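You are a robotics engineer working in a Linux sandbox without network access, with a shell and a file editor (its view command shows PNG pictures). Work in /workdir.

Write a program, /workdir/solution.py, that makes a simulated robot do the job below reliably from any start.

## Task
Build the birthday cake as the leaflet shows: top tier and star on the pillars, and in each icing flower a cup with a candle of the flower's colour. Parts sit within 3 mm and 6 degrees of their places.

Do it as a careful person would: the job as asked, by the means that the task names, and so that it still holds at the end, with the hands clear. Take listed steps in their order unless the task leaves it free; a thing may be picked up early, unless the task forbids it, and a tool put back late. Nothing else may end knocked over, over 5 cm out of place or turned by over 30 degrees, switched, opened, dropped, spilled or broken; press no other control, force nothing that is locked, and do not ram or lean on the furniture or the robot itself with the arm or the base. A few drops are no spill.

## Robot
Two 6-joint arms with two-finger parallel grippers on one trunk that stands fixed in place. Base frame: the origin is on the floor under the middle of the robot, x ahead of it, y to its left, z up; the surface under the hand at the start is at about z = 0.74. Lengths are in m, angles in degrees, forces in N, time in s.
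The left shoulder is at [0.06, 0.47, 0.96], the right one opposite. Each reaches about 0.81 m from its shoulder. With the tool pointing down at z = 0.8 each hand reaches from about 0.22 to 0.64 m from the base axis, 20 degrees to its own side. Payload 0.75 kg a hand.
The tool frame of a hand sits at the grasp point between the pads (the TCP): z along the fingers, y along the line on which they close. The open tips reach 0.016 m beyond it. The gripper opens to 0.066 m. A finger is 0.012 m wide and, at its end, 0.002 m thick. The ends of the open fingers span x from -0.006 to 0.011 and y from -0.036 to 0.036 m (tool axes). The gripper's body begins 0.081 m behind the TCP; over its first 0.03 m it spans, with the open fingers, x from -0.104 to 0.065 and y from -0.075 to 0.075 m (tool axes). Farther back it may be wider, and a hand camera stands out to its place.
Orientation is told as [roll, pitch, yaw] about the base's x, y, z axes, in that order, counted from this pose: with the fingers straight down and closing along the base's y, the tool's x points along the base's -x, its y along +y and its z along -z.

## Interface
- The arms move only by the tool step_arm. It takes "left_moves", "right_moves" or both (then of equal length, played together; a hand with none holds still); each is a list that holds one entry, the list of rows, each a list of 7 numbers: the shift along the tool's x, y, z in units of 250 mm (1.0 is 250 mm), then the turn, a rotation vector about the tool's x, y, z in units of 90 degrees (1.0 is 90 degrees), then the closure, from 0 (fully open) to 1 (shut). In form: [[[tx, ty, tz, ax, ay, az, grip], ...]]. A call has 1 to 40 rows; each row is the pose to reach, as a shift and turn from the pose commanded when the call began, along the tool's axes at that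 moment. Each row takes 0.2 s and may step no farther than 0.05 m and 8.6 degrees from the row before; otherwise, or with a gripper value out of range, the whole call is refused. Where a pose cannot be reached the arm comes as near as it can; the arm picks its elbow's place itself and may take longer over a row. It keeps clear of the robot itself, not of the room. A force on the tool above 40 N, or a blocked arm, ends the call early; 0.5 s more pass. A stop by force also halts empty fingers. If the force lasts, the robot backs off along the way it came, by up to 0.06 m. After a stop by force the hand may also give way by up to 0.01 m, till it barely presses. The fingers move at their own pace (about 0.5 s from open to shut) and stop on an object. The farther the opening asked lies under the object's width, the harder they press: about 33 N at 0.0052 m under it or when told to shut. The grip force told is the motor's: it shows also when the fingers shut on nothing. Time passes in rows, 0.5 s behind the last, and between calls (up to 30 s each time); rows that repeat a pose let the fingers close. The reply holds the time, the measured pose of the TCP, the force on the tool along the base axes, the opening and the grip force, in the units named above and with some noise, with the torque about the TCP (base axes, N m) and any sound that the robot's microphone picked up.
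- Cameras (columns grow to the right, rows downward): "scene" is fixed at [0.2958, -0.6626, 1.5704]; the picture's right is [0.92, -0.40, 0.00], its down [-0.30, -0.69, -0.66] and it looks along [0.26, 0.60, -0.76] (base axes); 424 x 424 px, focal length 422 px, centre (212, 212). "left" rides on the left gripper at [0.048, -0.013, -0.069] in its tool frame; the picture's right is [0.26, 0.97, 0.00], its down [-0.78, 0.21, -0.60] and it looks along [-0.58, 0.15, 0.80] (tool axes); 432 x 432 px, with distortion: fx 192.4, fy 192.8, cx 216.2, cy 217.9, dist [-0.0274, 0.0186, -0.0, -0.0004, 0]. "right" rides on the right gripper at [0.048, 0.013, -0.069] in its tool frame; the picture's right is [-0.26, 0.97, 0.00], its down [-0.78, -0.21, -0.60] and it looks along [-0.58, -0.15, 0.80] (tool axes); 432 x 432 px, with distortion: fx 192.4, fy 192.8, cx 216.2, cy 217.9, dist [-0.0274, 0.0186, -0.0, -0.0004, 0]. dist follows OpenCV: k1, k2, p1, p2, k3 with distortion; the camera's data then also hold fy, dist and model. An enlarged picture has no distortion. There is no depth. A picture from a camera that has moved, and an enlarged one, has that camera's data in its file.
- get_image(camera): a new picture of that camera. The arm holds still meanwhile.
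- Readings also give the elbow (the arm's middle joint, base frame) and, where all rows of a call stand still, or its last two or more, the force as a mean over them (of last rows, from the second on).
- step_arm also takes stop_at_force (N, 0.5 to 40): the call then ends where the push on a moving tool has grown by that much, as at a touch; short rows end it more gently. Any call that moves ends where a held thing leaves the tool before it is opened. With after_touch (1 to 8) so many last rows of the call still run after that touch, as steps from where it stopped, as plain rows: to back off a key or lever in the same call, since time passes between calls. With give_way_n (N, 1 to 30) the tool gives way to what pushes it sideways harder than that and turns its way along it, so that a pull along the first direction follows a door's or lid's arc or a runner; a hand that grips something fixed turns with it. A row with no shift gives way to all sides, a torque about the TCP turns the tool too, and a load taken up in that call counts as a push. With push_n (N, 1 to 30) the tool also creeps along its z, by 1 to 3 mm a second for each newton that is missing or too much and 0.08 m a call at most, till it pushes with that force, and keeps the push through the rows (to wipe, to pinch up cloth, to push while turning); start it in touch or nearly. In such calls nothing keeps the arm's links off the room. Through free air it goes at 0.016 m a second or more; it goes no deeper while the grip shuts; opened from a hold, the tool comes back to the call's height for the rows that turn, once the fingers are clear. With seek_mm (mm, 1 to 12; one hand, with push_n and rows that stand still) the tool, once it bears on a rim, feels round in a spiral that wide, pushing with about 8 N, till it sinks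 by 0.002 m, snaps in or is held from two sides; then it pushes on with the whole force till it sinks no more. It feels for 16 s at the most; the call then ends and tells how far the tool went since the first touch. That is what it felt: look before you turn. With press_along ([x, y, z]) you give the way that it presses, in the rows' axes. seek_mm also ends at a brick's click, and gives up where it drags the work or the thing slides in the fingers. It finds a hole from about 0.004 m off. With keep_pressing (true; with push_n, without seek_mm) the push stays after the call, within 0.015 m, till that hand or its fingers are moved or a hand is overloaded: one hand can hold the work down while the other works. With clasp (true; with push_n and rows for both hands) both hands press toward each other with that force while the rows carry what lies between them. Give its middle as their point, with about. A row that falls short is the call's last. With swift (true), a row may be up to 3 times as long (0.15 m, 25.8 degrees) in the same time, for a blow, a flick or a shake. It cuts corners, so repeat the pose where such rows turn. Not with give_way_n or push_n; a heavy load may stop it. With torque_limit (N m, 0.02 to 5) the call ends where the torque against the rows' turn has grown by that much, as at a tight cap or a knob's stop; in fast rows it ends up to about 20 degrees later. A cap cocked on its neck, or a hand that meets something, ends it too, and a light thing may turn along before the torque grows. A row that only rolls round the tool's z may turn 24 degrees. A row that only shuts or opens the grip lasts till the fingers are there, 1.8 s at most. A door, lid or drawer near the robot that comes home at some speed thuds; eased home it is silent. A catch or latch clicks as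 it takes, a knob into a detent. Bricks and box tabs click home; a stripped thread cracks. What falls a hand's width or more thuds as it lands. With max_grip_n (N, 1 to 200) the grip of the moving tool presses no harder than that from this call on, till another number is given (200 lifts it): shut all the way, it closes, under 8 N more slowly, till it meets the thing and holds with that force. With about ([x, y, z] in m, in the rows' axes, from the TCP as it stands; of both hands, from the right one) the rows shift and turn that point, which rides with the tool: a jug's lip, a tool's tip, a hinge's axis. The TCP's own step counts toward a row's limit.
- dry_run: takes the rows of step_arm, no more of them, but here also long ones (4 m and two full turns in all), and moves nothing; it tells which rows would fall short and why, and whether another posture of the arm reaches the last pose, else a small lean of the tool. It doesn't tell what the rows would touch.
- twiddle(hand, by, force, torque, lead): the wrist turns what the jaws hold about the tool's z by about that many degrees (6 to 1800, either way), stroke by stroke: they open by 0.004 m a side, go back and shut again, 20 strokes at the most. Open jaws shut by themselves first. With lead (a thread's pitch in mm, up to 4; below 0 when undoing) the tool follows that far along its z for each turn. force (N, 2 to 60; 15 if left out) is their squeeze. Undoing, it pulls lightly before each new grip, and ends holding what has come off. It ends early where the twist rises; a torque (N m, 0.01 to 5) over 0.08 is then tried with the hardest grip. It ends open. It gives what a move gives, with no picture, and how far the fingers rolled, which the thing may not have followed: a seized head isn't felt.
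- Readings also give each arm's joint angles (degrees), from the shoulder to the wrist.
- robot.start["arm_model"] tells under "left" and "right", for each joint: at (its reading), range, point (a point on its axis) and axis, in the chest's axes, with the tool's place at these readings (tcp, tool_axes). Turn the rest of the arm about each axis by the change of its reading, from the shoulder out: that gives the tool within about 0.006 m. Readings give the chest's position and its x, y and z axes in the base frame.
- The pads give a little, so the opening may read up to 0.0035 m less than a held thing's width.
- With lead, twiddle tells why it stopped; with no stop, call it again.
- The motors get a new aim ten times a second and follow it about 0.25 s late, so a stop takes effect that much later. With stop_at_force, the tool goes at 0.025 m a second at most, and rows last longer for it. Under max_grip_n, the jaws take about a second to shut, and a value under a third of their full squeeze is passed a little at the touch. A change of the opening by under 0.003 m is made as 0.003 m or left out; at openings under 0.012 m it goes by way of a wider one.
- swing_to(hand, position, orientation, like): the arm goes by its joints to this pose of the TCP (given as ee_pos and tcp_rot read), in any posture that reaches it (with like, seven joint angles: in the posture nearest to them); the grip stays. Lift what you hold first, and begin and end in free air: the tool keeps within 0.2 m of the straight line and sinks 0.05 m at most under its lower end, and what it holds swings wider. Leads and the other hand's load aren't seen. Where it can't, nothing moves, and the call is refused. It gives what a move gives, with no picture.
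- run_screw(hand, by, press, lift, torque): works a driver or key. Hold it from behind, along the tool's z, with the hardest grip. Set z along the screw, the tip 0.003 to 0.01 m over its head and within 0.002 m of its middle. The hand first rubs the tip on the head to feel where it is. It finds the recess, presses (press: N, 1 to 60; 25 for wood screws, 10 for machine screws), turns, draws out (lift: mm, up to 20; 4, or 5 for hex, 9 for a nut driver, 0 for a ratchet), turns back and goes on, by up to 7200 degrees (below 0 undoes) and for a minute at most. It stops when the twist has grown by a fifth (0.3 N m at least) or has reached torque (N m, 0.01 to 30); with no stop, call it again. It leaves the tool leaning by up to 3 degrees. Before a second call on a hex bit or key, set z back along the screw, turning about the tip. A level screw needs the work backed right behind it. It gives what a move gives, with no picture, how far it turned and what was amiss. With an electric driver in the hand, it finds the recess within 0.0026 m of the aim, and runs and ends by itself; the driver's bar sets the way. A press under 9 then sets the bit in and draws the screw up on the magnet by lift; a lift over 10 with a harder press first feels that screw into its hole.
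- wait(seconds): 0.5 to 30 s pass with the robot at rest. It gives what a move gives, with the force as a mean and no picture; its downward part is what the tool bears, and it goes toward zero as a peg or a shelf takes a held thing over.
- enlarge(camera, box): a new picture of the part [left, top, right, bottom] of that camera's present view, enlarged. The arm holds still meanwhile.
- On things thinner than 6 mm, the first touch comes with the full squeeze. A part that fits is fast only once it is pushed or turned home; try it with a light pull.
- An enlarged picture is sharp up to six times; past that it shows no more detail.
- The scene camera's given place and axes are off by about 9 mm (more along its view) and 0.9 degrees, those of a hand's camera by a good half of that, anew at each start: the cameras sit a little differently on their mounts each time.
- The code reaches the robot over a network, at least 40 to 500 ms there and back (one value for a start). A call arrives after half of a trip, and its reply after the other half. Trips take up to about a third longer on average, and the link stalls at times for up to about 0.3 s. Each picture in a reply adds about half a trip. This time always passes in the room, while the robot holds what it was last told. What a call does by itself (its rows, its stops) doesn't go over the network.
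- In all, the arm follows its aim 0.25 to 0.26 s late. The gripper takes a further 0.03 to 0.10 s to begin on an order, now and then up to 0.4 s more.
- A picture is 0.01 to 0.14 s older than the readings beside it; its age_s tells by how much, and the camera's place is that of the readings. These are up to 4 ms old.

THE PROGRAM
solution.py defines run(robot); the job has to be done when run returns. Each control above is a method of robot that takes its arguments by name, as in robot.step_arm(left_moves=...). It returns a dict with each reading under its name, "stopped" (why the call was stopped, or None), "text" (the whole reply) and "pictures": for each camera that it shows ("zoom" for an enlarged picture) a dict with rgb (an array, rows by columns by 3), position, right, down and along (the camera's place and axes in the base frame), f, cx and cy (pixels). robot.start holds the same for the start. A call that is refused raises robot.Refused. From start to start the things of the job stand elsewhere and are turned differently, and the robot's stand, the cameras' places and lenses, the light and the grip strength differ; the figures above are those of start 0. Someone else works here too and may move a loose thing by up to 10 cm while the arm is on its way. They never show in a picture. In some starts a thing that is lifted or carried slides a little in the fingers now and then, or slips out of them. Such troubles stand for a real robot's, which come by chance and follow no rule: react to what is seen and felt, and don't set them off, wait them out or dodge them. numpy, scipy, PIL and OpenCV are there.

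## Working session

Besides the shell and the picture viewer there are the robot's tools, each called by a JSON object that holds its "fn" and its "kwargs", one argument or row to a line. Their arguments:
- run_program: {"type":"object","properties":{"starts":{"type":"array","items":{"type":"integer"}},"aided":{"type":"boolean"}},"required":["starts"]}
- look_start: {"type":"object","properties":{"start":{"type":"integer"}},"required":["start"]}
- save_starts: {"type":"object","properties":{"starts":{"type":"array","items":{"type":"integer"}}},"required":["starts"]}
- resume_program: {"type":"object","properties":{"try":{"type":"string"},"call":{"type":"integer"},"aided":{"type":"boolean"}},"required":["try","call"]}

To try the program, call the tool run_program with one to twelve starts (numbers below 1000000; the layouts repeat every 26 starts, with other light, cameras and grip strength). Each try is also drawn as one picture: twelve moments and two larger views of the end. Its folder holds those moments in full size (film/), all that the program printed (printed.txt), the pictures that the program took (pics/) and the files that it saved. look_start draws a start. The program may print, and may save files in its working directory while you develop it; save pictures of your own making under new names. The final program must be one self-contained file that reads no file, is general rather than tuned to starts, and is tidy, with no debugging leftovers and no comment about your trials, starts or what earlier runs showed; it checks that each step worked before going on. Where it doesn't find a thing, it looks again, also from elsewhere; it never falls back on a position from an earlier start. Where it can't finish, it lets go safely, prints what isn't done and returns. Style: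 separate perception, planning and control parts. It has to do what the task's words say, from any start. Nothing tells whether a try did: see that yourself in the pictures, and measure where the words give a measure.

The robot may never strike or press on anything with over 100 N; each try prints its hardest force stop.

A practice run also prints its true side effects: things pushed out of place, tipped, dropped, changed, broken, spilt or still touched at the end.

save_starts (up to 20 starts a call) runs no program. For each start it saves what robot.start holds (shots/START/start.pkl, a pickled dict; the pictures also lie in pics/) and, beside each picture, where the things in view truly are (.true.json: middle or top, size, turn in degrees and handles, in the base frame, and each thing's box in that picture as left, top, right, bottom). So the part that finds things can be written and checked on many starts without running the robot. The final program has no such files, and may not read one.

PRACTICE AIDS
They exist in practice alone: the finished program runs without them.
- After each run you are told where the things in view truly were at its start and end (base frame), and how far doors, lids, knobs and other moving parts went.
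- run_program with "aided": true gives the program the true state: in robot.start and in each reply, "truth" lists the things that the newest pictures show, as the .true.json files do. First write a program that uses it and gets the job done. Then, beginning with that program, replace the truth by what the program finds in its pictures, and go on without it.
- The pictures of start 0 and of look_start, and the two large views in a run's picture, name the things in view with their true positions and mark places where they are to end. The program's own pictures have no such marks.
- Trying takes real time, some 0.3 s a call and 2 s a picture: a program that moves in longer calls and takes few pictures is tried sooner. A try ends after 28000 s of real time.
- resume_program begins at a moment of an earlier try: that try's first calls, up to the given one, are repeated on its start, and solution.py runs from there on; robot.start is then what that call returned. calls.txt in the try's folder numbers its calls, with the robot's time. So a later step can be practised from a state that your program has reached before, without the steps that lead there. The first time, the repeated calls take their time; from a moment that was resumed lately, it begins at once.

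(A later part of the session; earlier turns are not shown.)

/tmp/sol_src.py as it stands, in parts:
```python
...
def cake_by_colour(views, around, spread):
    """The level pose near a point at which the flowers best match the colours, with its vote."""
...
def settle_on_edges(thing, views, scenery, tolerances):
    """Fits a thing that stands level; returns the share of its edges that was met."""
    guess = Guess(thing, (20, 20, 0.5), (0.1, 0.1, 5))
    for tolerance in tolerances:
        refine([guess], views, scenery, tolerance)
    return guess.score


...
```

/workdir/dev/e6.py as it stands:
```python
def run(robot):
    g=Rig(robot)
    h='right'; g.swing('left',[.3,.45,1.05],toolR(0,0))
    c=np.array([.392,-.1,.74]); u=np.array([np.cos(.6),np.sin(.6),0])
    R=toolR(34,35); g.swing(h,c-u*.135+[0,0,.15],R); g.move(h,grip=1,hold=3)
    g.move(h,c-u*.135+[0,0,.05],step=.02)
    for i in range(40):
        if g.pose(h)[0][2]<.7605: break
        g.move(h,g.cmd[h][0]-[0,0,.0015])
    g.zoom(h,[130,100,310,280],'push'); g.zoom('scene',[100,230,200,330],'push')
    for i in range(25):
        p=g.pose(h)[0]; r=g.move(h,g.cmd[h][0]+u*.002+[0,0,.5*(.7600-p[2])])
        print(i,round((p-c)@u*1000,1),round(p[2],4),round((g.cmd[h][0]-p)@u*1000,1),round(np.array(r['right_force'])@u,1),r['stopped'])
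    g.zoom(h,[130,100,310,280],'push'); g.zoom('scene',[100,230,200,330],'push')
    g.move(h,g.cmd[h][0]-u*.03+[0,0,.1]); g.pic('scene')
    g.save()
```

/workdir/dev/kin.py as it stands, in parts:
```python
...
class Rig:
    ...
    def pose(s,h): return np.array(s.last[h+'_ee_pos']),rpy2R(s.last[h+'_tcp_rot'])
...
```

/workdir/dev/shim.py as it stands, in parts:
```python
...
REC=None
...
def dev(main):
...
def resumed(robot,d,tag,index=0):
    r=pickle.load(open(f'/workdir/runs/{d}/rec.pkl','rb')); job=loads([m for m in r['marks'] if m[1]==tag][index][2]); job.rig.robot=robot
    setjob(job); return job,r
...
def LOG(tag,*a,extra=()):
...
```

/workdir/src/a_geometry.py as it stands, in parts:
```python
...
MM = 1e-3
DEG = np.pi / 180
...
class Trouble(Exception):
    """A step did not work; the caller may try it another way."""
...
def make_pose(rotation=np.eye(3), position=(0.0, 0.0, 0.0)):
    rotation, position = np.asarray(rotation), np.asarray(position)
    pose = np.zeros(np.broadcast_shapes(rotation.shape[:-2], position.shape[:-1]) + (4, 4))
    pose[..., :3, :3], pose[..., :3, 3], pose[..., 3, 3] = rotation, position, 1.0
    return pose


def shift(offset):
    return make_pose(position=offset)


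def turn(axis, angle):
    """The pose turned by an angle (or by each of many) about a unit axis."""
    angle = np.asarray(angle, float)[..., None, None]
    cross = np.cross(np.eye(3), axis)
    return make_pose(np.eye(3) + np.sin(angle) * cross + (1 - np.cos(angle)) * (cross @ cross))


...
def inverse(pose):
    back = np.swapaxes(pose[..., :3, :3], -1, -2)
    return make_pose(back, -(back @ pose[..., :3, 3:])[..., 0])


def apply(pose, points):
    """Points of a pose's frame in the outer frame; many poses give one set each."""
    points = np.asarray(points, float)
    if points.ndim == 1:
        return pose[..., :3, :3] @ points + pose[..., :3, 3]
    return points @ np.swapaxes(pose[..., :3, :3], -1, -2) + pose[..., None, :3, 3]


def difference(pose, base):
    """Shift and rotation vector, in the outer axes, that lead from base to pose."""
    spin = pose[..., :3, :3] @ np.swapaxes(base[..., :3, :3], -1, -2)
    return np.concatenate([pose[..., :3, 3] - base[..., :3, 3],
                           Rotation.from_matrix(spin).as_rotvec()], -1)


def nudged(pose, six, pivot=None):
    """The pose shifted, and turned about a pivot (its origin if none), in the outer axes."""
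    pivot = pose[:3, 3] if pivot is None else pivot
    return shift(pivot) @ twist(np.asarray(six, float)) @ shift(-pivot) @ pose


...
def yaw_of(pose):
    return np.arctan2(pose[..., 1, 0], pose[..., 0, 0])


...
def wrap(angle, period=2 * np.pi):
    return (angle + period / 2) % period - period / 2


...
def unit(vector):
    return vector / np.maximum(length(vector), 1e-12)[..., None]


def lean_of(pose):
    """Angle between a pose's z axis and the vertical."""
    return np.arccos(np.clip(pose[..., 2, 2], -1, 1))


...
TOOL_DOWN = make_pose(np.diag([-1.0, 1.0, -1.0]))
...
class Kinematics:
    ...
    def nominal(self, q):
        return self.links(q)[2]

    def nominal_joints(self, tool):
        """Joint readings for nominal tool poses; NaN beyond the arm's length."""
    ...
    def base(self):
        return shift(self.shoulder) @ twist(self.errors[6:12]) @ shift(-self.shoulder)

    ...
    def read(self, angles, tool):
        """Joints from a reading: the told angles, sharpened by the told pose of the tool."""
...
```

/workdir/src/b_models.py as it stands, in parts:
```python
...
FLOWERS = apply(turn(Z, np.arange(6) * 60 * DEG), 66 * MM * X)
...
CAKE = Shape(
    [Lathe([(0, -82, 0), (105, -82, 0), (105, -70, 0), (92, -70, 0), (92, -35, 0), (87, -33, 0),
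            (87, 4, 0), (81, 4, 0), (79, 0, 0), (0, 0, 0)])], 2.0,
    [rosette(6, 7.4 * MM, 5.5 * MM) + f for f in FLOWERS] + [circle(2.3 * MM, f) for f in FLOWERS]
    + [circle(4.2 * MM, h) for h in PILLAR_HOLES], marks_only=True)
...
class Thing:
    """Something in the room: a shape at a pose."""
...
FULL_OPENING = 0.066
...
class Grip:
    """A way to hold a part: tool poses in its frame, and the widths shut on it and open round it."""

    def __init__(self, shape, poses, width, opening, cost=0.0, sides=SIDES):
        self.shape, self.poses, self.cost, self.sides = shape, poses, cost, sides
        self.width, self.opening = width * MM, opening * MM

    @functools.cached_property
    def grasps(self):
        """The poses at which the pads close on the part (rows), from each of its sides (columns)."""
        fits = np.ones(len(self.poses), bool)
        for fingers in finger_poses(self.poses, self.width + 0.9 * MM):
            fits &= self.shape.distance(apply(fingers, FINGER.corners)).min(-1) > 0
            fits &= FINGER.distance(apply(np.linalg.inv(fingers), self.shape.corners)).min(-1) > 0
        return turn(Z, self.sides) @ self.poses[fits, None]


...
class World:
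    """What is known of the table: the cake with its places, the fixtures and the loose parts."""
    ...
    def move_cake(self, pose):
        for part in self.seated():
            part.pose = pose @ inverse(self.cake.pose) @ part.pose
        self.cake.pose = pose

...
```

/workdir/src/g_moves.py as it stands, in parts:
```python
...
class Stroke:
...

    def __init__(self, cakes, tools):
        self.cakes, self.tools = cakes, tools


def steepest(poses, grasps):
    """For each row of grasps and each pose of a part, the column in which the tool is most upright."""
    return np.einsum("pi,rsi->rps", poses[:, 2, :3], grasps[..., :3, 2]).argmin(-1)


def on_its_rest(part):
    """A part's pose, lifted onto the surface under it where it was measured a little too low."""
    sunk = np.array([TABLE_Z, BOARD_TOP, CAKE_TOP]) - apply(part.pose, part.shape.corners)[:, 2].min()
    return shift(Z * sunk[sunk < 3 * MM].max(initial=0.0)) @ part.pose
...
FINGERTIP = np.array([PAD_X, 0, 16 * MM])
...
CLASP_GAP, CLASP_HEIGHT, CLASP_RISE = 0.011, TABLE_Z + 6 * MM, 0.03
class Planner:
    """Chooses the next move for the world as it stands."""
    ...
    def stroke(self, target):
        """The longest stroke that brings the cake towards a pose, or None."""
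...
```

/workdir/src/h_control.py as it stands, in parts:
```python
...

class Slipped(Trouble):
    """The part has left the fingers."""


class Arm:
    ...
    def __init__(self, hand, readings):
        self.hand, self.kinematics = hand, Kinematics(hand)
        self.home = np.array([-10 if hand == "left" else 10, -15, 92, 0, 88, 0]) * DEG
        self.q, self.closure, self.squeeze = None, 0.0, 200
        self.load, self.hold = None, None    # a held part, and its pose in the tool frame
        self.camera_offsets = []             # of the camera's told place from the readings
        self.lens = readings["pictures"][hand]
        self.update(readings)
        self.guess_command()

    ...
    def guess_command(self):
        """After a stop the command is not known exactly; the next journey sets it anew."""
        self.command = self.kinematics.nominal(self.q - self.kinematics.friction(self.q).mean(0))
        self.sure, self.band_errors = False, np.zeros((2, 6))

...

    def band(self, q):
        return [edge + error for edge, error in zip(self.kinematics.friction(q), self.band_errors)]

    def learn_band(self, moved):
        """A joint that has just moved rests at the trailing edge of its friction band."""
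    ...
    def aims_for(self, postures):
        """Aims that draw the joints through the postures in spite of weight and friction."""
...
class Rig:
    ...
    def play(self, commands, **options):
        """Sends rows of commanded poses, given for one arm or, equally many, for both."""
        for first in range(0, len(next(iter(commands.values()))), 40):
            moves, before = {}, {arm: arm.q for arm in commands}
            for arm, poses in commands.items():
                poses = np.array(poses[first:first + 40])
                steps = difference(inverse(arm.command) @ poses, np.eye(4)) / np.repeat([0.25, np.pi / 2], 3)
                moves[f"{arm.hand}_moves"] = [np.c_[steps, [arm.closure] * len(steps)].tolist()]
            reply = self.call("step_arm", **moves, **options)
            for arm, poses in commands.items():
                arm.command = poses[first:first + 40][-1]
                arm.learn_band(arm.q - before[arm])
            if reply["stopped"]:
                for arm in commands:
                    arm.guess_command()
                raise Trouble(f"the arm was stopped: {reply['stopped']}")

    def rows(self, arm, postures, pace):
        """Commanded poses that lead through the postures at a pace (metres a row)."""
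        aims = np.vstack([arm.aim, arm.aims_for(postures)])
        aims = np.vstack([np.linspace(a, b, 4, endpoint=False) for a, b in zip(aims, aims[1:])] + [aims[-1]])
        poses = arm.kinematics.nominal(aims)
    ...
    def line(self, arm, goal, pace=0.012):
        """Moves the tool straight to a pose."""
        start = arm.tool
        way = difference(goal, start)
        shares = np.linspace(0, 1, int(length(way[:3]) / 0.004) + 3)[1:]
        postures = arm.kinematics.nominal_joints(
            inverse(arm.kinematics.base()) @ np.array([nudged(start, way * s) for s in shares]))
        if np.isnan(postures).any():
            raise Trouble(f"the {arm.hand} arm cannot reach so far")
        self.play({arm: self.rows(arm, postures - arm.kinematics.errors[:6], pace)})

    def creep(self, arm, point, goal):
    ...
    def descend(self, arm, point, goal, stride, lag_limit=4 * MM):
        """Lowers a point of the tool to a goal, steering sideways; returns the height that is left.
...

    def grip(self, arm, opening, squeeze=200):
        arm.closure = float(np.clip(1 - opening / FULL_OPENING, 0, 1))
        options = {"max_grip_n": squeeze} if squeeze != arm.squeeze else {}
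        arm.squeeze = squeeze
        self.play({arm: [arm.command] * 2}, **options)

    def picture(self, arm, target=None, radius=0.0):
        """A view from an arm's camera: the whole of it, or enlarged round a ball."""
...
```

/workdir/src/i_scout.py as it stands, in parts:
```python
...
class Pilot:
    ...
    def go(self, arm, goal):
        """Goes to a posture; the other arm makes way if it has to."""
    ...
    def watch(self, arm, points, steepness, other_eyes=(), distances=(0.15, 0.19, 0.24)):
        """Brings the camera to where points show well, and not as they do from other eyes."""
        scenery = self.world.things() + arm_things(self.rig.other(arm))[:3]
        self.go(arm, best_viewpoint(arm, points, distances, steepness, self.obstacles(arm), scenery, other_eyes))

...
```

```bash
cd /workdir; cat src/i_scout.py src/k_job.py dev/old_i_handling.py dev/shim.py dev/lib.py dev/sim.py dev/build.sh dev/x4.py dev/show.py
```

```text
# ======================================================================================
# The job: getting about, and looking for things
# ======================================================================================

class Pilot:
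    """Leads the arms through the free room."""

    def __init__(self, rig, world):
        self.rig, self.world = rig, world

    def obstacles(self, arm):
        return self.world.around() + self.world.unseen + arm_things(self.rig.other(arm))

    def go(self, arm, goal):
        """Goes to a posture; the other arm makes way if it has to."""
        if np.abs(goal - arm.q).max() > 1 * DEG:
            try:
                way = route(arm, goal, self.obstacles(arm))
            except Trouble:
                other = self.rig.other(arm)
                self.rig.travel(other, route(other, other.home, self.obstacles(other)))
                way = route(arm, goal, self.obstacles(arm))
            self.rig.travel(arm, way)

    def go_home(self, arm):
        self.go(arm, arm.home)

    def face(self, arm, target, distances):
        """Brings the camera to look steeply down at a point."""
        q, eyes = viewpoints(arm, target, distances)
        cost = travel_time(q, arm.q) + 2 * np.maximum(0, 0.8 - unit(eyes - target)[:, 2])
        for best in first_with_room(arm, q, cost, self.obstacles(arm)):
            return self.go(arm, q[best])
        raise Trouble(f"the {arm.hand} camera cannot be brought to look there")

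    def watch(self, arm, points, steepness, other_eyes=(), distances=(0.15, 0.19, 0.24)):
        """Brings the camera to where points show well, and not as they do from other eyes."""
        scenery = self.world.things() + arm_things(self.rig.other(arm))[:3]
        self.go(arm, best_viewpoint(arm, points, distances, steepness, self.obstacles(arm), scenery, other_eyes))

    def nearest_arm(self, point):
        """The arm on the side of a point; the other one is sent out of its way."""
        arm = min(self.rig.arms, key=lambda arm: length(arm.kinematics.shoulder - point))
        if length(self.rig.other(arm).tool[:3, 3] - point) < 0.35:
            self.go_home(self.rig.other(arm))
        return arm


class Scout:
    """Finds the things on the table, and finds them again."""

    def __init__(self, pilot):
        self.pilot, self.rig, self.world = pilot, pilot.rig, pilot.world

    def calibrate(self):
        """Finds the cake, and learns the errors of both arms by looking at it from all sides."""
        pilot, cake, (left, right) = self.pilot, self.world.cake, self.rig.arms
        calibration = Calibration(self.rig.arms)
        for arm in self.rig.arms:
            self.rig.grip(arm, FULL_OPENING)
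            pilot.go_home(arm)
        self.search_cake(right, calibration)
        self.world.unseen.append(Thing("backdrop", BACKDROP, shift(X * cake.pose[0, 3])))
        for arm, wanted in ((right, 9), (left, 10), (right, 1)):
            got = 0
            for _ in range(3):
                for q in varied_viewpoints(arm, cake.pose[:3, 3], pilot.obstacles(arm), wanted - got):
                    pilot.go(arm, q)
                    view = self.rig.picture(arm, cake.pose[:3, 3], 0.11)
                    got += self.take_sighting(arm, calibration, view, cake.pose[:3, 3], 0.06)
                if got >= 0.8 * wanted:
                    break
                self.search_cake(arm, calibration)
            else:
                raise Trouble(f"the {arm.hand} arm could not be calibrated")
            LOG('calibrated', arm.hand, got, len(calibration.cakes))
            pilot.go_home(arm)

    def search_cake(self, arm, calibration):
        for x, y in ((0.42, -0.1), (0.54, -0.08), (0.45, 0.08), (0.45, -0.28), (0.32, 0.0), (0.62, 0.1)):
            target = np.array([x, y, CAKE_TOP])
            self.pilot.face(arm, target, (0.3, 0.36))
            if self.take_sighting(arm, calibration, self.rig.picture(arm), target, 0.25):
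                return
        raise Trouble("the cake was not found")

    def take_sighting(self, arm, calibration, view, around, spread):
        cake = self.world.cake
        match, rough = cake_by_colour([view], around, spread)
        if cake.pose is not None and abs(wrap(yaw_of(rough) - yaw_of(cake.pose))) > np.pi / 2:
            rough = rough @ turn(Z, np.pi)
        guess = sight_cake(view, rough) if match > 0.35 else None
        if guess:
            earlier = sum(sighting[0] is arm for sighting in calibration.sightings)
            allowed = max(0.012, 0.05 - 0.01 * earlier)
            moved = cake.pose is None or length(guess.thing.pose[:3, 3] - cake.pose[:3, 3]) > allowed
            calibration.add(arm, view, guess, moved)
            cake.pose = calibration.solve()
        return guess is not None

    def overview(self, middle, spread, distances, count):
        """Views from above of a square of the table."""
        middle, views = np.r_[middle[:2], BOARD_TOP], []
        arm = self.pilot.nearest_arm(middle)
        for q in covering_viewpoints(arm, middle, spread, distances, self.pilot.obstacles(arm), count):
            self.pilot.go(arm, q)
            views.append(self.rig.picture(arm))
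        LOG('overview', *views)
        return views

    def survey(self, distances=(0.26, 0.33)):
        """Looks over the table on both sides of the cake, and examines what may be a missing part."""
        world, views = self.world, []
        for side in (1, -1):
            views += self.overview(world.cake.pose[:3, 3] + 0.32 * side * Y, 0.24, distances, 5)
        if not world.named("board"):
            world.fixtures += find_fixtures(views, world.cake)
            LOG('fixtures', *[f.name for f in world.fixtures[2:]])
        if world.named("leaflet"):
            world.unseen = [thing for thing in world.unseen if thing.name != "backdrop"]
        for step in sorted(world.steps, key=lambda step: -step[0].kind.shape.radius):
            if world.missing(step[0]) > 0:
                self.gather(step[0], views, (0.15, -0.75), (0.9, 0.75))

    def gather(self, place, views, low, high, fallen=False):
        """Examines what looks like a missing part for a place, till none is missing."""
        misses = 0
        for vote, point in candidates(views, self.world, place.name, place.colour, low, high, fallen):
            if self.world.missing(place) <= 0 or misses == 4:
                break
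            if clearance(self.world.loose, point) > 2 * MM:
                part = self.examine(place.name, point)
                LOG('examined', place, float(vote), point / MM, part and part.colour, part is not None)
                if part:
                    self.world.loose.append(part)
                misses += part is None

    def examine(self, name, point, spread=0.012):
        """The part that close views from several sides show at a point, or None."""
        kind, world, views = KINDS[name], self.world, []
        arm = self.pilot.nearest_arm(point)
        for steepness in (0.8, 0.7, 0.55, 0.7):
            try:
                self.pilot.watch(arm, point[None] + 5 * MM * Z, steepness, [view.eye for view in views[-2:]])
            except Trouble:
                return None
            views.append(self.rig.picture(arm, point, kind.shape.radius + spread))
            if len(views) > 1:
                guess = fit_part(name, resting_poses(world, kind, point), views[-3:], world.things(), spread)
                part, middle = guess.thing, apply(guess.thing.pose, kind.middle)
                LOG('  fit', guess)
                if guess.score > 0.68 and length((middle - point)[:2]) < 1.5 * spread:
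                    LOG('examine', *views, extra=[part])
                    part.colour = colour_of(part, views) if name == "candle" else None
                    return part if clearance(world.loose, part.centre) > 2 * MM else None
                if guess.score < 0.4:
                    break
                point = middle
        LOG('examine', *views, extra=[part])
        return None


class Job:
    def __init__(self, robot):
        self.rig, self.world = Rig(robot), World()
        self.pilot = Pilot(self.rig, self.world)
        self.scout = Scout(self.pilot)

    # ---- Taking and putting

    def joints(self, arm, tool):
        q = arm.kinematics.joints(tool)
        if np.isnan(q).any():
            raise Trouble(f"the {arm.hand} arm cannot reach that pose")
        return q

    def take(self, transfer):
        arm, part, kind = transfer.arm, transfer.part, transfer.part.kind
        up = shift(kind.rise * Z)
        self.rig.grip(arm, opening_for(kind))
        self.go(arm, self.joints(arm, up @ part.pose @ transfer.grasp))
        view = self.rig.picture(arm, part.centre, part.shape.radius + 5 * MM)
        guess = Guess(part, (2, 2, 0.5), (0.7, 0.7, 4)); before = part.pose
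        refine([guess], [view], self.world.things(), 2 * MM)
        LOG('hover', guess, difference(part.pose, before), view)
        goal = part.pose @ transfer.grasp
        for sunk in (0.007, 0.014):
            self.rig.line(arm, shift((kind.rise - sunk) * Z) @ goal)
            LOG('line', difference(arm.tool, shift((kind.rise - sunk) * Z) @ goal))
        self.rig.descend(arm, PADS, apply(goal, PADS), 0.01)
        self.rig.grip(arm, 0, kind.squeeze)
        LOG('gripped', difference(arm.tool, goal), arm.opening)
        arm.load, arm.hold = part, inverse(arm.tool) @ part.pose
        self.world.loose.remove(part)
        self.rig.line(arm, up @ arm.tool, 0.008)
        LOG('lifted', difference(arm.tool, up @ goal), arm.opening)

    def measure(self, arm, observer, point):
        part, cake = arm.load, self.world.cake
        middle = (part.centre + point) / 2
        views = [self.rig.picture(a, middle, max(0.055, part.shape.radius + 0.015)) for a in (arm, observer)]
        held = Guess(part, (2, 0.7, 2), (1.5, 4, 1.5), arm.tool[:3, :3], apply(arm.tool, PADS))
        base = Guess(cake, (1, 1, 0.3), (0.05, 0.05, 0.5), pivot=cake.pose[:3, 3])
        refine([held, base], views, self.world.things() + [part], 2 * MM)
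        arm.hold = inverse(arm.tool) @ part.pose
        LOG('measure', held, held.departure(), base, base.departure(), *views)
        fitted, cake.pose = cake.pose, base.expected
        self.world.move_cake(fitted)

    def put(self, transfer, place):
        arm, part, kind = transfer.arm, transfer.part, transfer.part.kind
        observer, local = self.rig.other(arm), inverse(self.world.cake.pose) @ transfer.goal
        def goal(height):
            return shift(height * Z) @ self.world.cake.pose @ local
        hover = self.joints(arm, goal(kind.rise) @ inverse(arm.hold))
        self.go(arm, hover)
        points = np.array([goal(h)[:3, 3] for h in (0.005, 0.015, kind.rise)]) if kind.width < 0.02 and part.name != 'plate' else np.array([goal(0.02 + kind.rise + part.shape.centre[2] * 2)[:3, 3]])
        self.go(observer, best_viewpoint(observer, points, (0.17, 0.21, 0.26), 0.5, self.obstacles(observer),
                                         self.world.things() + arm_things(arm)[:3], [(arm.tool @ arm.kinematics.eye())[:3, 3]]))
        self.measure(arm, observer, goal(0)[:3, 3])
        for gap in (0.013, 0.009):
            self.rig.line(arm, goal(kind.depth + gap) @ inverse(arm.hold))
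            LOG('aligned', difference(part.pose, goal(kind.depth + gap)))
        self.measure(arm, observer, goal(0)[:3, 3])
        tip = part.shape.corners[:, 2].min() * Z
        point = apply(arm.hold, tip)
        self.rig.descend(arm, point, apply(goal(kind.depth + 4 * MM), tip), 0.003)
        self.rig.centre(arm, point, apply(goal(kind.depth), tip), 0.5 * MM)
        left = self.rig.descend(arm, point, apply(goal(-1 * MM), tip), 0.004)
        LOG('in', left / MM, difference(part.pose, goal(0)))
        self.rig.grip(arm, opening_for(kind), arm.squeeze)
        arm.load, place.part = None, part
        self.rig.line(arm, shift(kind.rise * Z) @ arm.tool)
        part.pose = goal(0)
        views = [self.rig.picture(a, part.centre, part.shape.radius + 0.01) for a in (arm, observer)]
        guess = Guess(part, 3, 3)
        refine([guess], views, self.world.things(), 3 * MM)
        LOG('seated', guess, difference(part.pose, goal(0)), *views)


# ---- dev shim
import pickle,time,traceback,io,sys
np.set_printoptions(precision=3,suppress=True,linewidth=200)
class Rec:
    def __init__(s,robot): s.r=robot; s.start=robot.start; s.Refused=robot.Refused; s.log=[]; s.n=0; s.truth=list(robot.start.get('truth',[])); s.t=0; s.real=0; s.marks=[]
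    def __getattr__(s,name):
        def f(**k):
            t=time.time()
            try: r=getattr(s.r,name)(**k)
            except s.Refused as e: s.log.append(dict(name=name,args=k,refused=str(e))); raise
            s.real+=time.time()-t; s.t=r.get('t',s.t)
            if r.get('pictures'): s.n+=1
            if r.get('truth'): s.truth=r['truth']
            small={**r,'pictures':{c:{**p,'rgb':s.n} for c,p in r.get('pictures',{}).items()}}
            if r.get('stopped') or 'sound' in r.get('text','') or 'hear' in r.get('text',''): print('   !',len(s.log)+1,name,r.get('stopped'),[l for l in r['text'].split('\n') if 'left_' not in l and 'right_' not in l and 'chest' not in l][1:])
            s.log.append(dict(name=name,args=k,reply=small,dt=time.time()-t)); return r
        return f
_NAMED={id(v):k for k,v in list(globals().items()) if isinstance(v,Shape)}; _NAMED.update({id(v):'KINDS:'+k for k,v in KINDS.items()})
class _P(pickle.Pickler):
    def persistent_id(s,o):
        if id(o) in _NAMED: return _NAMED[id(o)]
        if isinstance(o,type) and globals().get(o.__name__) is o: return o.__name__
        if type(o).__name__ in('Rec','Replay'): return 'REC'
class _U(pickle.Unpickler):
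    def persistent_load(s,k): return KINDS[k[6:]] if k.startswith('KINDS:') else globals().get(k)
def dumps(o): b=io.BytesIO(); _P(b).dump(o); return b.getvalue()
def loads(b): return _U(io.BytesIO(b)).load()
REC=None
def mark(tag,o=None): REC.marks.append((len(REC.log),tag,dumps(o)))
def dev(main):
    def run(robot):
        global REC
        REC=Rec(robot); t=time.time(); c=time.process_time(); out=sys.stdout; sys.stdout=buf=io.StringIO()
        try: main(REC)
        except Exception: print(traceback.format_exc()[-1500:])
        sys.stdout=out; open('full.txt','w').write(buf.getvalue()); print(''.join(l for l in buf.getvalue().splitlines(True) if l.startswith(('#','   !','Traceback')) or 'Error' in l)[-700:])
        print(f'calls {len(REC.log)} pics {REC.n} sim {REC.t:.0f} real {time.time()-t:.0f} in calls {REC.real:.0f}')
        pickle.dump(dict(start={**robot.start,'pictures':{c:{**p,'rgb':0} for c,p in robot.start.get('pictures',{}).items()}},log=REC.log,marks=REC.marks),open('rec.pkl','wb'))
    return run
def resumed(robot,d,tag,index=0):
    r=pickle.load(open(f'/workdir/runs/{d}/rec.pkl','rb')); job=loads([m for m in r['marks'] if m[1]==tag][index][2]); job.rig.robot=robot
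    setjob(job); return job,r
def alltruth(r):
    out=[]
    for l in [r['start']]+[l.get('reply',{}) for l in r['log']]:
        for t in l.get('truth',[]) or []:
            if not any(o['name']==t['name'] and np.linalg.norm(np.subtract(o['centre'],t['centre']))<.004 for o in out): out.append(t)
    return out
def truthframe(job,T):
    c=[t for t in T if 'iced' in t['name']][0]; P=job.world.cake.pose; yaw=yaw_of(P)+wrap(c['yaw']*DEG-yaw_of(P),np.pi)
    return P@inverse(planar(*c['centre'][:2],CAKE_TOP,yaw))
def slim(v):
    import copy
    w=copy.copy(v); w.rgb=w.smooth=None; return w
def LOG(tag,*a,extra=()):
    if REC is None: return
    out=[]
    for x in a:
        if isinstance(x,View): mark('view',(tag,slim(x),[Thing(t.name,t.shape,t.pose) for t in JOB.world.things()+list(extra)+[r.load for r in JOB.rig.arms if r.load]]))
        elif isinstance(x,Guess): out.append(f'[{x.score:.2f}/{x.seen:.0f}]')
        elif isinstance(x,np.ndarray) and x.shape==(6,) and not tag.startswith('down'): out.append(' '.join(f'{v:.1f}' for v in x[:3]/MM)+' / '+' '.join(f'{v:.1f}' for v in x[3:]/DEG)+';')
        elif isinstance(x,np.ndarray): out.append(' '.join(f'{v:.1f}' for v in x.ravel())+';')
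        elif isinstance(x,float): out.append(f'{x:.4g}' if abs(x)<.1 else f'{x:.2f}')
        else: out.append(str(x))
    if tag.startswith('  '): print(tag.strip()[0]+':',*out,end=' ')
    elif out: print(len(REC.log),tag,*out)
def setjob(j):
    global JOB; JOB=j
_picture=Rig.picture
def _pic(self,*a,**k):
    v=_picture(self,*a,**k); v.n=REC.n; return v
Rig.picture=_pic
import glob,sys,types,numpy as np,cv2,pickle,time
np.set_printoptions(precision=4,suppress=True,linewidth=200)
def source(): return ''.join(open(f).read() for f in sorted(glob.glob('/workdir/src/[a-z]_*.py')))
S=types.ModuleType('sol'); sys.modules['sol']=S
open('/tmp/sol_src.py','w').write(source())
exec(compile(source(),'/tmp/sol_src.py','exec'),S.__dict__)
globals().update({k:v for k,v in S.__dict__.items() if not k.startswith('__')})
from lg import load,picof,sheet,plot,rundir
def campose(p): return make_pose(Rotation.from_matrix(np.array([p['right'],p['down'],p['along']]).T).as_matrix(),p['position'])
def overlay(view,things,scenery=(),k=2,col=(0,255,0)):
    im=cv2.resize(view.rgb,None,fx=k,fy=k,interpolation=cv2.INTER_CUBIC)
    for t in things:
        for u in visible_edges(t,view,scenery)[1]: cv2.circle(im,tuple(np.rint(((u+.5)*k-.5)*16).astype(int).tolist()),14,col,-1,cv2.LINE_AA,4)
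    return im
exec(compile(open('/workdir/dev/shim.py').read(),'shim','exec'),S.__dict__); loads=S.loads; dumps=S.dumps
def rdir(n,s=None): return sorted(glob.glob(f'/workdir/runs/{n:03d}_start{"*" if s is None else s}'))[-1]
def rec(d): r=pickle.load(open(d+'/rec.pkl','rb')); r['dir']=d; return r
import functools,os
@functools.lru_cache(None)
def _files(d): return sorted((f for f in glob.glob(d+'/pics/*.png') if not os.path.basename(f).startswith('000_')),key=lambda f:int(os.path.basename(f).split('_')[0]))
def png(d,n,cam=None): return np.ascontiguousarray(cv2.imread(_files(d)[n-1] if n else f'{d}/pics/000_{cam}.png')[...,::-1])
def marks(r,tag): return [loads(b) for n,t,b in r['marks'] if t==tag]
def revive(v,d,n):
    if hasattr(v,'middle'):
        p=dict(rgb=png(d,n),f=v.focal[0],fy=v.focal[1],cx=v.middle[0]+.5,cy=v.middle[1]+.5,dist=v.distortion if v.distortion.any() else None)
        return View(p,v.pose,v.station,v.occluders)
def alltruth(r):
    out=[]
    for l in [r['start']]+[l.get('reply',{}) for l in r['log']]:
        for t in l.get('truth',[]) or []:
            if not any(o['name']==t['name'] and np.linalg.norm(np.subtract(o['centre'],t['centre']))<.004 for o in out): out.append(t)
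    return out
def truthframe(job,T):
    c=[t for t in T if 'iced' in t['name']][0]; P=job.world.cake.pose; yaw=yaw_of(P)+wrap(c['yaw']*DEG-yaw_of(P),np.pi)
    return P@inverse(planar(*c['centre'][:2],CAKE_TOP,yaw))
def surveys():
    for d in [rdir(11)]+sorted(glob.glob('/workdir/runs/012_*')):
        r=rec(d); job=marks(r,'calibrated')[0]; M=marks(r,'survey')
        yield r,job,[revive(v,d,n-1) for v,z,n in M],[revive(z,d,n) for v,z,n in M]
def unslim(v,d):
    v.rgb=png(d,v.n); v.smooth=cv2.GaussianBlur(v.rgb.astype(np.float32),(0,0),0.9); return v
def bright(im,g=.7): return ((im/255.)**g*255).astype(np.uint8)
def worlds():
    out={}
    for d in sorted(glob.glob('/workdir/runs/0*')):
        if int(os.path.basename(d)[:3])>=17 and os.path.exists(d+'/rec.pkl'):
            f=f'/workdir/dev/worlds/{int(d.split("start")[1])%26}.pkl'
            if not os.path.exists(f):
                M=[b for n,t,b in rec(d)['marks'] if t=='surveyed']
                if M and len(loads(M[0]).world.loose)==19: open(f,'wb').write(M[0])
    return sorted(int(os.path.basename(f)[:-4]) for f in glob.glob('/workdir/dev/worlds/*.pkl'))
def world(k):
    job=loads(open(f'/workdir/dev/worlds/{k}.pkl','rb').read()); W=job.world; N=World(); W.steps,W.places=N.steps,N.places; W.cake_home=W.cake.pose.copy(); W.unseen=[]
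    for p in W.loose: p.failures=[]
    return job
def topview(W,arms=(),size=520,lo=(.12,-.2),span=.8):
    im=np.full((size,size,3),235,np.uint8); k=size/span
    for t in sorted(W.things()+[t for a in arms for t in arm_things(a)[:3]],key=lambda t:t.centre[2]-(t.name in('board',))):
        if t.name=='shoulders': continue
        col=dict(board=(240,190,200),cake=(170,220,200),leaflet=(200,200,200),stand=(90,90,90),cup=(0,0,0) if t.pose[2,2]<.5 and t.pose[2,2]>-.5 else (200,0,0) if t.pose[2,2]<0 else (0,150,0),palm=(120,120,160)).get(t.name,(60,60,200))
        P=apply(t.pose,t.shape.corners)[:,:2]; px=np.c_[size-(P[:,1]-lo[1])*k,size-(P[:,0]-lo[0])*k]
        cv2.fillConvexPoly(im,cv2.convexHull((px*16).astype(np.int32)),col,cv2.LINE_AA,4)
    return im
from lib import *
import multiprocessing,traceback
def sim(k):
    job=world(k); W=job.world; arms=job.rig.arms; out=f'{k}: '; t=time.process_time(); n=0
    try:
        for step in W.steps:
            out+=' '+step[0].name[:3]+':'
            while (P:=[p for p in step if not p.part]):
                n+=1; assert n<70
                t1=time.process_time(); m=S.next_move(arms,W,P); dt=time.process_time()-t1
                if isinstance(m,Stroke): out+=f' <{wrap(yaw_of(m.cakes[2])-yaw_of(m.cakes[0]))/DEG:.0f},{length(m.cakes[2][:3,3]-m.cakes[0][:3,3])*100:.0f}>'; W.move_cake(m.cakes[2])
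                elif m.place: out+=f' {m.arm.hand[0]}{m.cost:.1f}'+('e' if m.grip is not m.part.kind.grips[0] else ''); m.part.pose=m.goal; m.place.part=m.part; W.loose.remove(m.part)
                else: out+=f' R{(m.part.kind.grips+m.part.kind.other_grips).index(m.grip)}({m.cost:.1f})'; m.part.pose=m.goal
                if dt>6: out+=f'[{dt:.0f}s]'
        while abs(wrap(yaw_of(W.cake.pose)-yaw_of(W.cake_home)))>12*DEG or length(W.cake.pose[:3,3]-W.cake_home[:3,3])>.03:
            n+=1; assert n<70
            m=Planner(arms,W,3).stroke(W.cake_home); out+=f' <{wrap(yaw_of(m.cakes[2])-yaw_of(m.cakes[0]))/DEG:.0f},{length(m.cakes[2][:3,3]-m.cakes[0][:3,3])*100:.0f}>'; W.move_cake(m.cakes[2])
    except Exception: out+=' FAIL '+traceback.format_exc()[-300:]; open(f'/tmp/fail{k}.pkl','wb').write(dumps(job))
    print(out,f'| {n} moves {time.process_time()-t:.0f}s',flush=True)
if __name__=='__main__':
    with multiprocessing.Pool(2) as p: p.map(sim,[int(a) for a in sys.argv[1:]] or worlds(),1)
#!/bin/bash
cd /workdir; cat src/[a-z]_*.py dev/shim.py dev/$1 > solution.py; python3 -c "import ast;ast.parse(open('/workdir/solution.py').read())"
def main(robot):
    job=Job(robot); setjob(job); job.scout.calibrate(); mark('calibrated',job)
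    job.scout.survey()
    for a in job.rig.arms: job.pilot.go_home(a)
    mark('surveyed',job); print('# missing',{str(s[0]):job.world.missing(s[0]) for s in job.world.steps if job.world.missing(s[0])},[f.name for f in job.world.fixtures[2:]])
run=dev(main)
from lib import *
# show.py run [start] first count [cols size]
a=sys.argv[1].split(':'); d=rdir(int(a[0]),a[1] if len(a)>1 else None); r=rec(d); M=[(n,loads(b)) for n,t,b in r['marks'] if t=='view']
sel=[i for s in sys.argv[2].split(',') for i in (range(*map(int,s.split('-'))) if '-' in s else [int(s)])] if sys.argv[2][0]!='c' else [i for i,(n,_) in enumerate(M) if int(sys.argv[2][1:].split('-')[0])<=n<=int(sys.argv[2].split('-')[-1].lstrip('c'))]
ims=[];lab=[]
F=_f=sorted(glob.glob(d+'/pics/*.png'))
for i in sel:
    if i>=len(M): break
    n,(tag,v,things)=M[i]; unslim(v,d); v.rgb=bright(v.rgb,.8)
    ims.append(overlay(v,[t for t in things if t.name in KINDS or t.name=='cake'],things)); lab.append(f'{i} call {n} {tag}')
sheet(ims,'/workdir/pics/o.png',int(sys.argv[3]) if len(sys.argv)>3 else 3,int(sys.argv[4]) if len(sys.argv)>4 else 500,lab)
```

```bash
cd /workdir/dev; (OMP_NUM_THREADS=1 timeout 560 python3 sim.py 4 5 6 7 8 9 10 11 12 13 14 > /tmp/sim1.txt 2>&1); cat /tmp/sim1.txt
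```

```text
4:  pil: r0.3 r0.3 r0.3 r0.3 cup: r0.6 r1.4 FAIL n sim
    t1=time.process_time(); m=S.next_move(arms,W,P); dt=time.process_time()-t1
                              ~~~~~~~~~~~^^^^^^^^^^
  File "/tmp/sol_src.py", line 1531, in next_move
    raise Trouble(f"no way was found to put in the {places[0]}")
sol.Trouble: no way was found to put in the cup
 | 7 moves 10s
5:  pil: r0.3 r0.3 l0.4 r0.3 cup: l0.9 l1.1 R2(1.3) l1.1 R1(1.3) l1.2 R2(1.3) l1.4 <-60,0> l3.0 pla: r0.2 tie: r0.3 sta: r0.2 can: l0.2 l0.2 can: l0.2 l0.2 can: l0.2 <60,0> l0.2 | 24 moves 30s
6:  pil: r0.3 r0.3 r0.3 r0.3 cup: l0.9 l2.1 R1(1.3) l1.3 R2(1.1) l1.4 R0(0.8) <60,0> l1.3 R3(3.2) <60,0> l1.3 pla: r0.2 tie: r0.3 sta: r0.2 can: l0.2 <60,0> l0.2 can: l0.2 <-60,0> l0.2 can: l0.2 r0.5 <-60,0> <-60,0> | 29 moves 21s
7:  pil: r0.3 r0.3 r0.3 r0.3 cup: l0.5 l1.0 <-30,5> l1.5 R2(1.2) <-60,0> l0.6 R2(1.1) <-60,0> l0.6 R3(3.2) <-60,0> l0.6 pla: r0.2 tie: r0.3 sta: r0.2 can: l0.2 <60,0> l0.2 can: l0.2 <-60,0> l0.3 can: l0.2 <-60,0> l0.3 <-45,3> <-45,2> | 31 moves 18s
8:  pil: r0.3 r0.3 r0.3 r0.3 cup: l0.4 l0.7 l1.2 <-60,4> l0.7 R0(0.7) <-60,0> l0.6 R2(1.7) <-60,0> l0.6 pla: r0.2 tie: r0.3 sta: r0.8 can: l0.2 <60,0> l0.2 can: l0.2 <-60,0> l0.3 can: l0.2 <-60,0> l0.3 <-60,2> <-60,2> | 29 moves 17s
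9:  pil: r0.4 r0.3 r0.3 r0.3 cup: l0.5 l1.4 R2(1.1) l1.3 R2(1.1) <-60,6> l0.5 R1(1.2) l1.3 R1(1.2) <-60,0> l1.3 pla: r0.2 tie: r0.3 sta: <60,0> r0.9e can: l0.2 <-60,0> l0.3 can: l0.2 <-60,0> l0.2 can: l0.2 <-60,0> l0.2 <-60,3> <-60,3> | 31 moves 17s
10:  pil: r0.3 r0.3 r0.3 r0.4 cup: l0.7 R0(0.7) l0.6 R2(1.1) l1.0 R2(1.3) l1.5 R0(1.3) l2.2 R0(1.6) <-60,0> l1.5 pla: r0.2 tie: r0.3 sta: r0.2 can: l0.2 <60,0> l0.2 can: l0.2 l0.2 can: l0.2 r0.8e | 26 moves 19s
11:  pil: r0.3 r0.3 r0.3 r0.4 cup: l1.2 l1.8 R2(1.1) l0.7 R1(1.4) l2.0 R0(0.8) <60,1> l0.7 R2(1.1) <60,0> l0.7 pla: r0.2 tie: r0.3 sta: r0.2 can: l0.2 <-60,0> l0.3 can: l0.2 <-60,0> l0.3 can: l0.2 <-60,0> l0.3 <60,1> | 29 moves 23s
12:  pil: r0.3 r0.3 r0.3 r0.3 cup: R0(1.8) l0.7 R3(2.3) l0.7 R0(1.0) l1.3 R1(1.2) l1.5 R1(1.3) <60,0> l1.3 R2(1.5) <60,0> l1.3 pla: r0.2 tie: r0.3 sta: r0.2 can: l0.2 l0.3 can: l0.2 <-60,0> l0.2 can: l0.2 <-60,0> l0.2 | 29 moves 24s
13:  pil: r0.3 r0.3 r0.3 r0.3 cup: l0.3 R0(0.6) l0.6 R1(1.4) l0.7 R2(1.7) <-60,0> l0.6 R1(1.2) <-60,0> l0.7 R2(1.1) <-60,0> l0.6 pla: r0.2 tie: r0.3 sta: r0.9e can: l0.2 <-60,0> l0.4 can: l0.2 <-60,0> l0.5 can: l0.2 <-60,0> l0.4 | 30 moves 30s
14:  pil: r0.3 r0.3 r0.3 r0.3 cup: l1.2 l1.7 R1(1.2) l1.4 R2(1.1) l1.5 R1(1.3) <-60,2> l1.4 R2(1.1) <-60,0> l1.3 pla: r0.1 tie: r0.3 sta: r0.2 can: l0.2 <-60,0> l0.2 can: l0.2 <-60,0> l0.2 can: l0.2 r0.5 <-60,1> <-60,1> | 29 moves 27s
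```

View /workdir/start0/pics/000_scene.png

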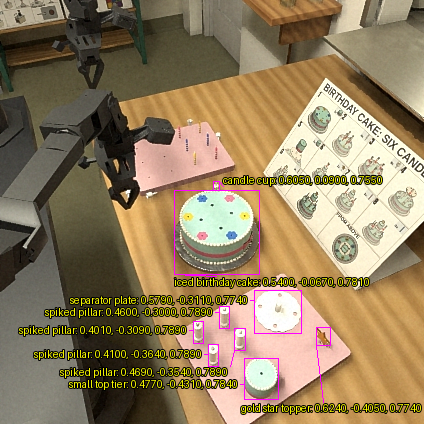

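```bash
cd /workdir; python3 - <<'E'
import re
def sub(f,a,b,n=1):
    s=open(f).read(); assert a in s,(f,a); open(f,'w').write(s.replace(a,b,n))
f='src/h_control.py'
sub(f,'''class Slipped(Trouble):
    """The part has left the fingers."""

''','''class Lost(Trouble):
    """A part is not where it was, in the fingers or on the table."""

    def __init__(self, part, message, fallen=True):
        super().__init__(f"a {part.name} {message}")
        self.part, self.fallen = part, fallen

''')
sub(f,'''        self.load, self.hold = None, None    # a held part, and its pose in the tool frame
''','''        self.load, self.hold = None, None    # a held part, and its pose in the tool frame
        self.grip = None                     # how it is held
''')
sub(f,'''                arm.learn_band(arm.q - before[arm])
            if reply["stopped"]:
                for arm in commands:
                    arm.guess_command()
                raise Trouble(f"the arm was stopped: {reply['stopped']}")
''','''                arm.learn_band(arm.q - before[arm])
                if reply["stopped"]:
                    arm.guess_command()
            for arm in self.arms:
                if arm.load and not arm.grip.is_met_at(arm.opening, 0.3):
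                    part, arm.load = arm.load, None
                    raise Lost(part, "slipped out of the fingers")
            if reply["stopped"]:
                raise Trouble(f"the arm was stopped: {reply['stopped']}")
''')
sub(f,'''        postures = arm.kinematics.nominal_joints(
            inverse(arm.kinematics.base()) @ np.array([nudged(start, way * s) for s in shares]))
        if np.isnan(postures).any():
            raise Trouble(f"the {arm.hand} arm cannot reach so far")
        self.play({arm: self.rows(arm, postures - arm.kinematics.errors[:6], pace)})
''','''        self.play({arm: self.rows(arm, arm.postures([nudged(start, way * s) for s in shares]), pace)})

    def lift(self, arm, height, pace=0.012):
        self.line(arm, shift(height * Z) @ arm.tool, pace)

    def together(self, tools):
        """Leads the tools of both arms through equally many poses, one to a row."""
        self.play({arm: arm.kinematics.nominal(arm.aims_for(arm.postures(poses))) for arm, poses in tools.items()})
''')
sub(f,'''    def band(self, q):
''','''    def postures(self, tools):
        """Joint readings for tool poses, even a little outside the working ranges."""
        q = self.kinematics.nominal_joints(inverse(self.kinematics.base()) @ np.array(tools))
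        if np.isnan(q).any():
            raise Trouble(f"the {self.hand} arm cannot reach so far")
        return q - self.kinematics.errors[:6]

    def band(self, q):
''')
sub(f,'''    def grip(self, arm, opening, squeeze=200):
        arm.closure = float(np.clip(1 - opening / FULL_OPENING, 0, 1))
        options = {"max_grip_n": squeeze} if squeeze != arm.squeeze else {}
        arm.squeeze = squeeze
        self.play({arm: [arm.command] * 2}, **options)
''','''    def open(self, arm, opening):
        arm.load, arm.closure = None, float(np.clip(1 - opening / FULL_OPENING, 0, 1))
        self.play({arm: [arm.command] * 2})

    def shut(self, arm, squeeze=200):
        options = {"max_grip_n": squeeze} if squeeze != arm.squeeze else {}
        arm.closure, arm.squeeze = 1.0, squeeze
        self.play({arm: [arm.command] * 2}, **options)
''')
sub('src/i_scout.py','self.rig.grip(arm, FULL_OPENING)','self.rig.open(arm, FULL_OPENING)')
sub('src/b_models.py','''    @functools.cached_property
    def grasps(self):''','''    def is_met_at(self, opening, leeway=0.0):
        """Whether shut fingers at an opening hold the part; the pads give a little."""
        least = max(self.width * (1 - leeway) - 4 * MM, 0.7 * MM)
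        return least < opening < self.width * (1 + leeway) + 1.5 * MM

    @functools.cached_property
    def grasps(self):''')
f='src/g_moves.py'
sub(f,'''    def __init__(self, cakes, tools):
        self.cakes, self.tools = cakes, tools
''','''    def __init__(self, cakes, tools):
        self.cakes, self.tools = cakes, tools

    def path(self, arm, shares, inward):
        """An arm's tool poses at shares of the stroke, each brought in towards the cake's axis."""
        start, (first, _, last) = self.cakes[0], self.tools[arm]
        tip = apply(inverse(start) @ first, FINGERTIP)
        tips = [apply(nudged(start, difference(self.cakes[-1], start) * share), tip - depth * unit(tip * [1, 1, 0]))
                for share, depth in zip(shares, inward)]
        attitudes = turn(Z, difference(last, first)[5] * np.array(shares)) @ make_pose(first[:3, :3])
        return shift(tips) @ attitudes @ shift(-FINGERTIP)
''')
E
cat > dev/x5.py <<'E'
def patch(job):
    W=job.world; N=World(); W.steps,W.places=N.steps,N.places; W.cake_home=W.cake.pose.copy(); W.unseen=[]
    for p in W.loose: p.failures=[]
    for a in job.rig.arms: a.grip=None
def main(robot):
    job,r=resumed(robot,'018_start27','surveyed'); patch(job); rig,W,pilot=job.rig,job.world,job.pilot
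    for press,ang in ((6,60),(10,-60),(14,60)):
        s=Planner(rig.arms,W,3).stroke(W.cake.pose@turn(Z,ang*DEG))
        for a in rig.arms: rig.shut(a)
        LOG('shut',*[a.opening for a in rig.arms])
        for a in rig.arms:
            first=s.tools[a][0]
            pilot.go(a,a.postures(shift(CLASP_RISE*Z)@first))
            rig.line(a,shift(.018*Z)@first)
            rig.descend(a,FINGERTIP,apply(first,FINGERTIP),.01)
            LOG('beside',difference(a.tool,first),a.q/DEG*1.0001,lean_of(TOOL_DOWN@first)/DEG)
        d=CLASP_GAP+press*MM
        def show(tag,share):
            rep=REC.log[-1]['reply']
            print(tag,[((apply(a.tool,FINGERTIP)-apply(s.path(a,[share],[CLASP_GAP])[0],FINGERTIP))/MM).round(1) for a in rig.arms],rep['left_force'],rep['right_force'])
        B=[a.band_errors.copy() for a in rig.arms]
        n=16
        shares=np.r_[[0]*5,np.linspace(0,1,n)[1:],[1]*5]; inward=np.r_[np.linspace(0,d,6)[1:],[d]*(n-1),np.linspace(d,0,5)]
        cmds={a:a.kinematics.nominal(a.aims_for(a.postures(s.path(a,shares,inward)))) for a in rig.arms}
        for lo,hi,sh in ((0,5,0),(5,20,1),(20,25,1)):
            rig.play({a:c[lo:hi] for a,c in cmds.items()}); show('at',sh)
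        for a,b in zip(rig.arms,B): a.band_errors=b
        for a in rig.arms: rig.lift(a,CLASP_RISE)
        W.move_cake(s.cakes[-1]); views=[]
        for a in rig.arms:
            pilot.watch(a,apply(W.cake.pose,FLOWERS),.8,distances=(.2,.25)); views.append(rig.picture(a,W.cake.pose[:3,3],.12))
        vote,rough=cake_by_colour(views,W.cake.pose[:3,3],.06)
        if abs(wrap(yaw_of(rough)-yaw_of(W.cake.pose)))>np.pi/2: rough=rough@turn(Z,np.pi)
        c=Thing('cake',CAKE,rough); sc=settle_on_edges(c,views,[],(4*MM,1.5*MM))
        LOG('# stroke',press,ang,float(vote),sc,difference(c.pose,s.cakes[-1]),*views); W.move_cake(c.pose)
run=dev(main)
E
dev/build.sh x5.py
```

```text
(no output)
```

{"fn": "resume_program", "kwargs": {
  "try": "018_start27",
  "call": 172
}}

```text
start 27: the program ran to its end; ended at 450 s after 81 calls; force stops 0; side effects: none; picture: runs/019_start27/film.png
truly, at the start (base frame, m): iced birthday cake middle [0.509, 0.029, 0.781], turned 60.0 degrees; spiked pillar middle [0.381, -0.223, 0.789], turned -83.0 degrees; spiked pillar middle [0.441, -0.216, 0.789], turned -83.0 degrees; spiked pillar middle [0.388, -0.278, 0.789], turned -83.0 degrees; spiked pillar middle [0.447, -0.27, 0.789], turned -83.0 degrees; separator plate middle [0.558, -0.232, 0.774], turned -83.0 degrees; small top tier middle [0.451, -0.347, 0.784], turned -83.0 degrees; gold star topper middle [0.6, -0.328, 0.774], turned -83.0 degrees; candle cup middle [0.361, 0.169, 0.747], turned -20.0 degrees; pink striped candle middle [0.53, 0.415, 0.773], turned -90.0 degrees; candle cup middle [0.419, 0.209, 0.747], turned 177.0 degrees; blue striped candle middle [0.595, 0.35, 0.773], turned -90.0 degrees; candle cup middle [0.54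, 0.159, 0.747], turned 178.0 degrees; yellow striped candle middle [0.53, 0.285, 0.773], turned -90.0 degrees; candle cup middle [0.338, 0.345, 0.747], turned 1.0 degrees; pink striped candle middle [0.595, 0.285, 0.773], turned -90.0 degrees
truly, at the end (base frame, m): iced birthday cake middle [0.513, 0.035, 0.781], turned 74.0 degrees; spiked pillar middle [0.381, -0.223, 0.789], turned -83.0 degrees; spiked pillar middle [0.441, -0.216, 0.789], turned -83.0 degrees; separator plate middle [0.558, -0.232, 0.774], turned -83.0 degrees; candle cup middle [0.361, 0.169, 0.747], turned -20.0 degrees; pink striped candle middle [0.53, 0.415, 0.773], turned -90.0 degrees; candle cup middle [0.419, 0.209, 0.747], turned 177.0 degrees; blue striped candle middle [0.595, 0.35, 0.773], turned -90.0 degrees; candle cup middle [0.54, 0.159, 0.747], turned 178.0 degrees; yellow striped candle middle [0.53, 0.285, 0.773], turned -90.0 degrees; candle cup middle [0.338, 0.345, 0.747], turned 1.0 degrees; pink striped candle middle [0.595, 0.285, 0.773], turned -90.0 degrees; candle cup middle [0.33, 0.391, 0.747], turned 22.0 degrees; blue striped candle middle [0.53, 0.35, 0.773], turned -90.0 degrees; candle cup middle [0.333, 0.459, 0.747], turned 0.0 degrees; yellow striped candle middle [0.595, 0.415, 0.773], turned -90.0 degrees

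calls 81 pics 6 sim 449 real 58 in calls 55
```

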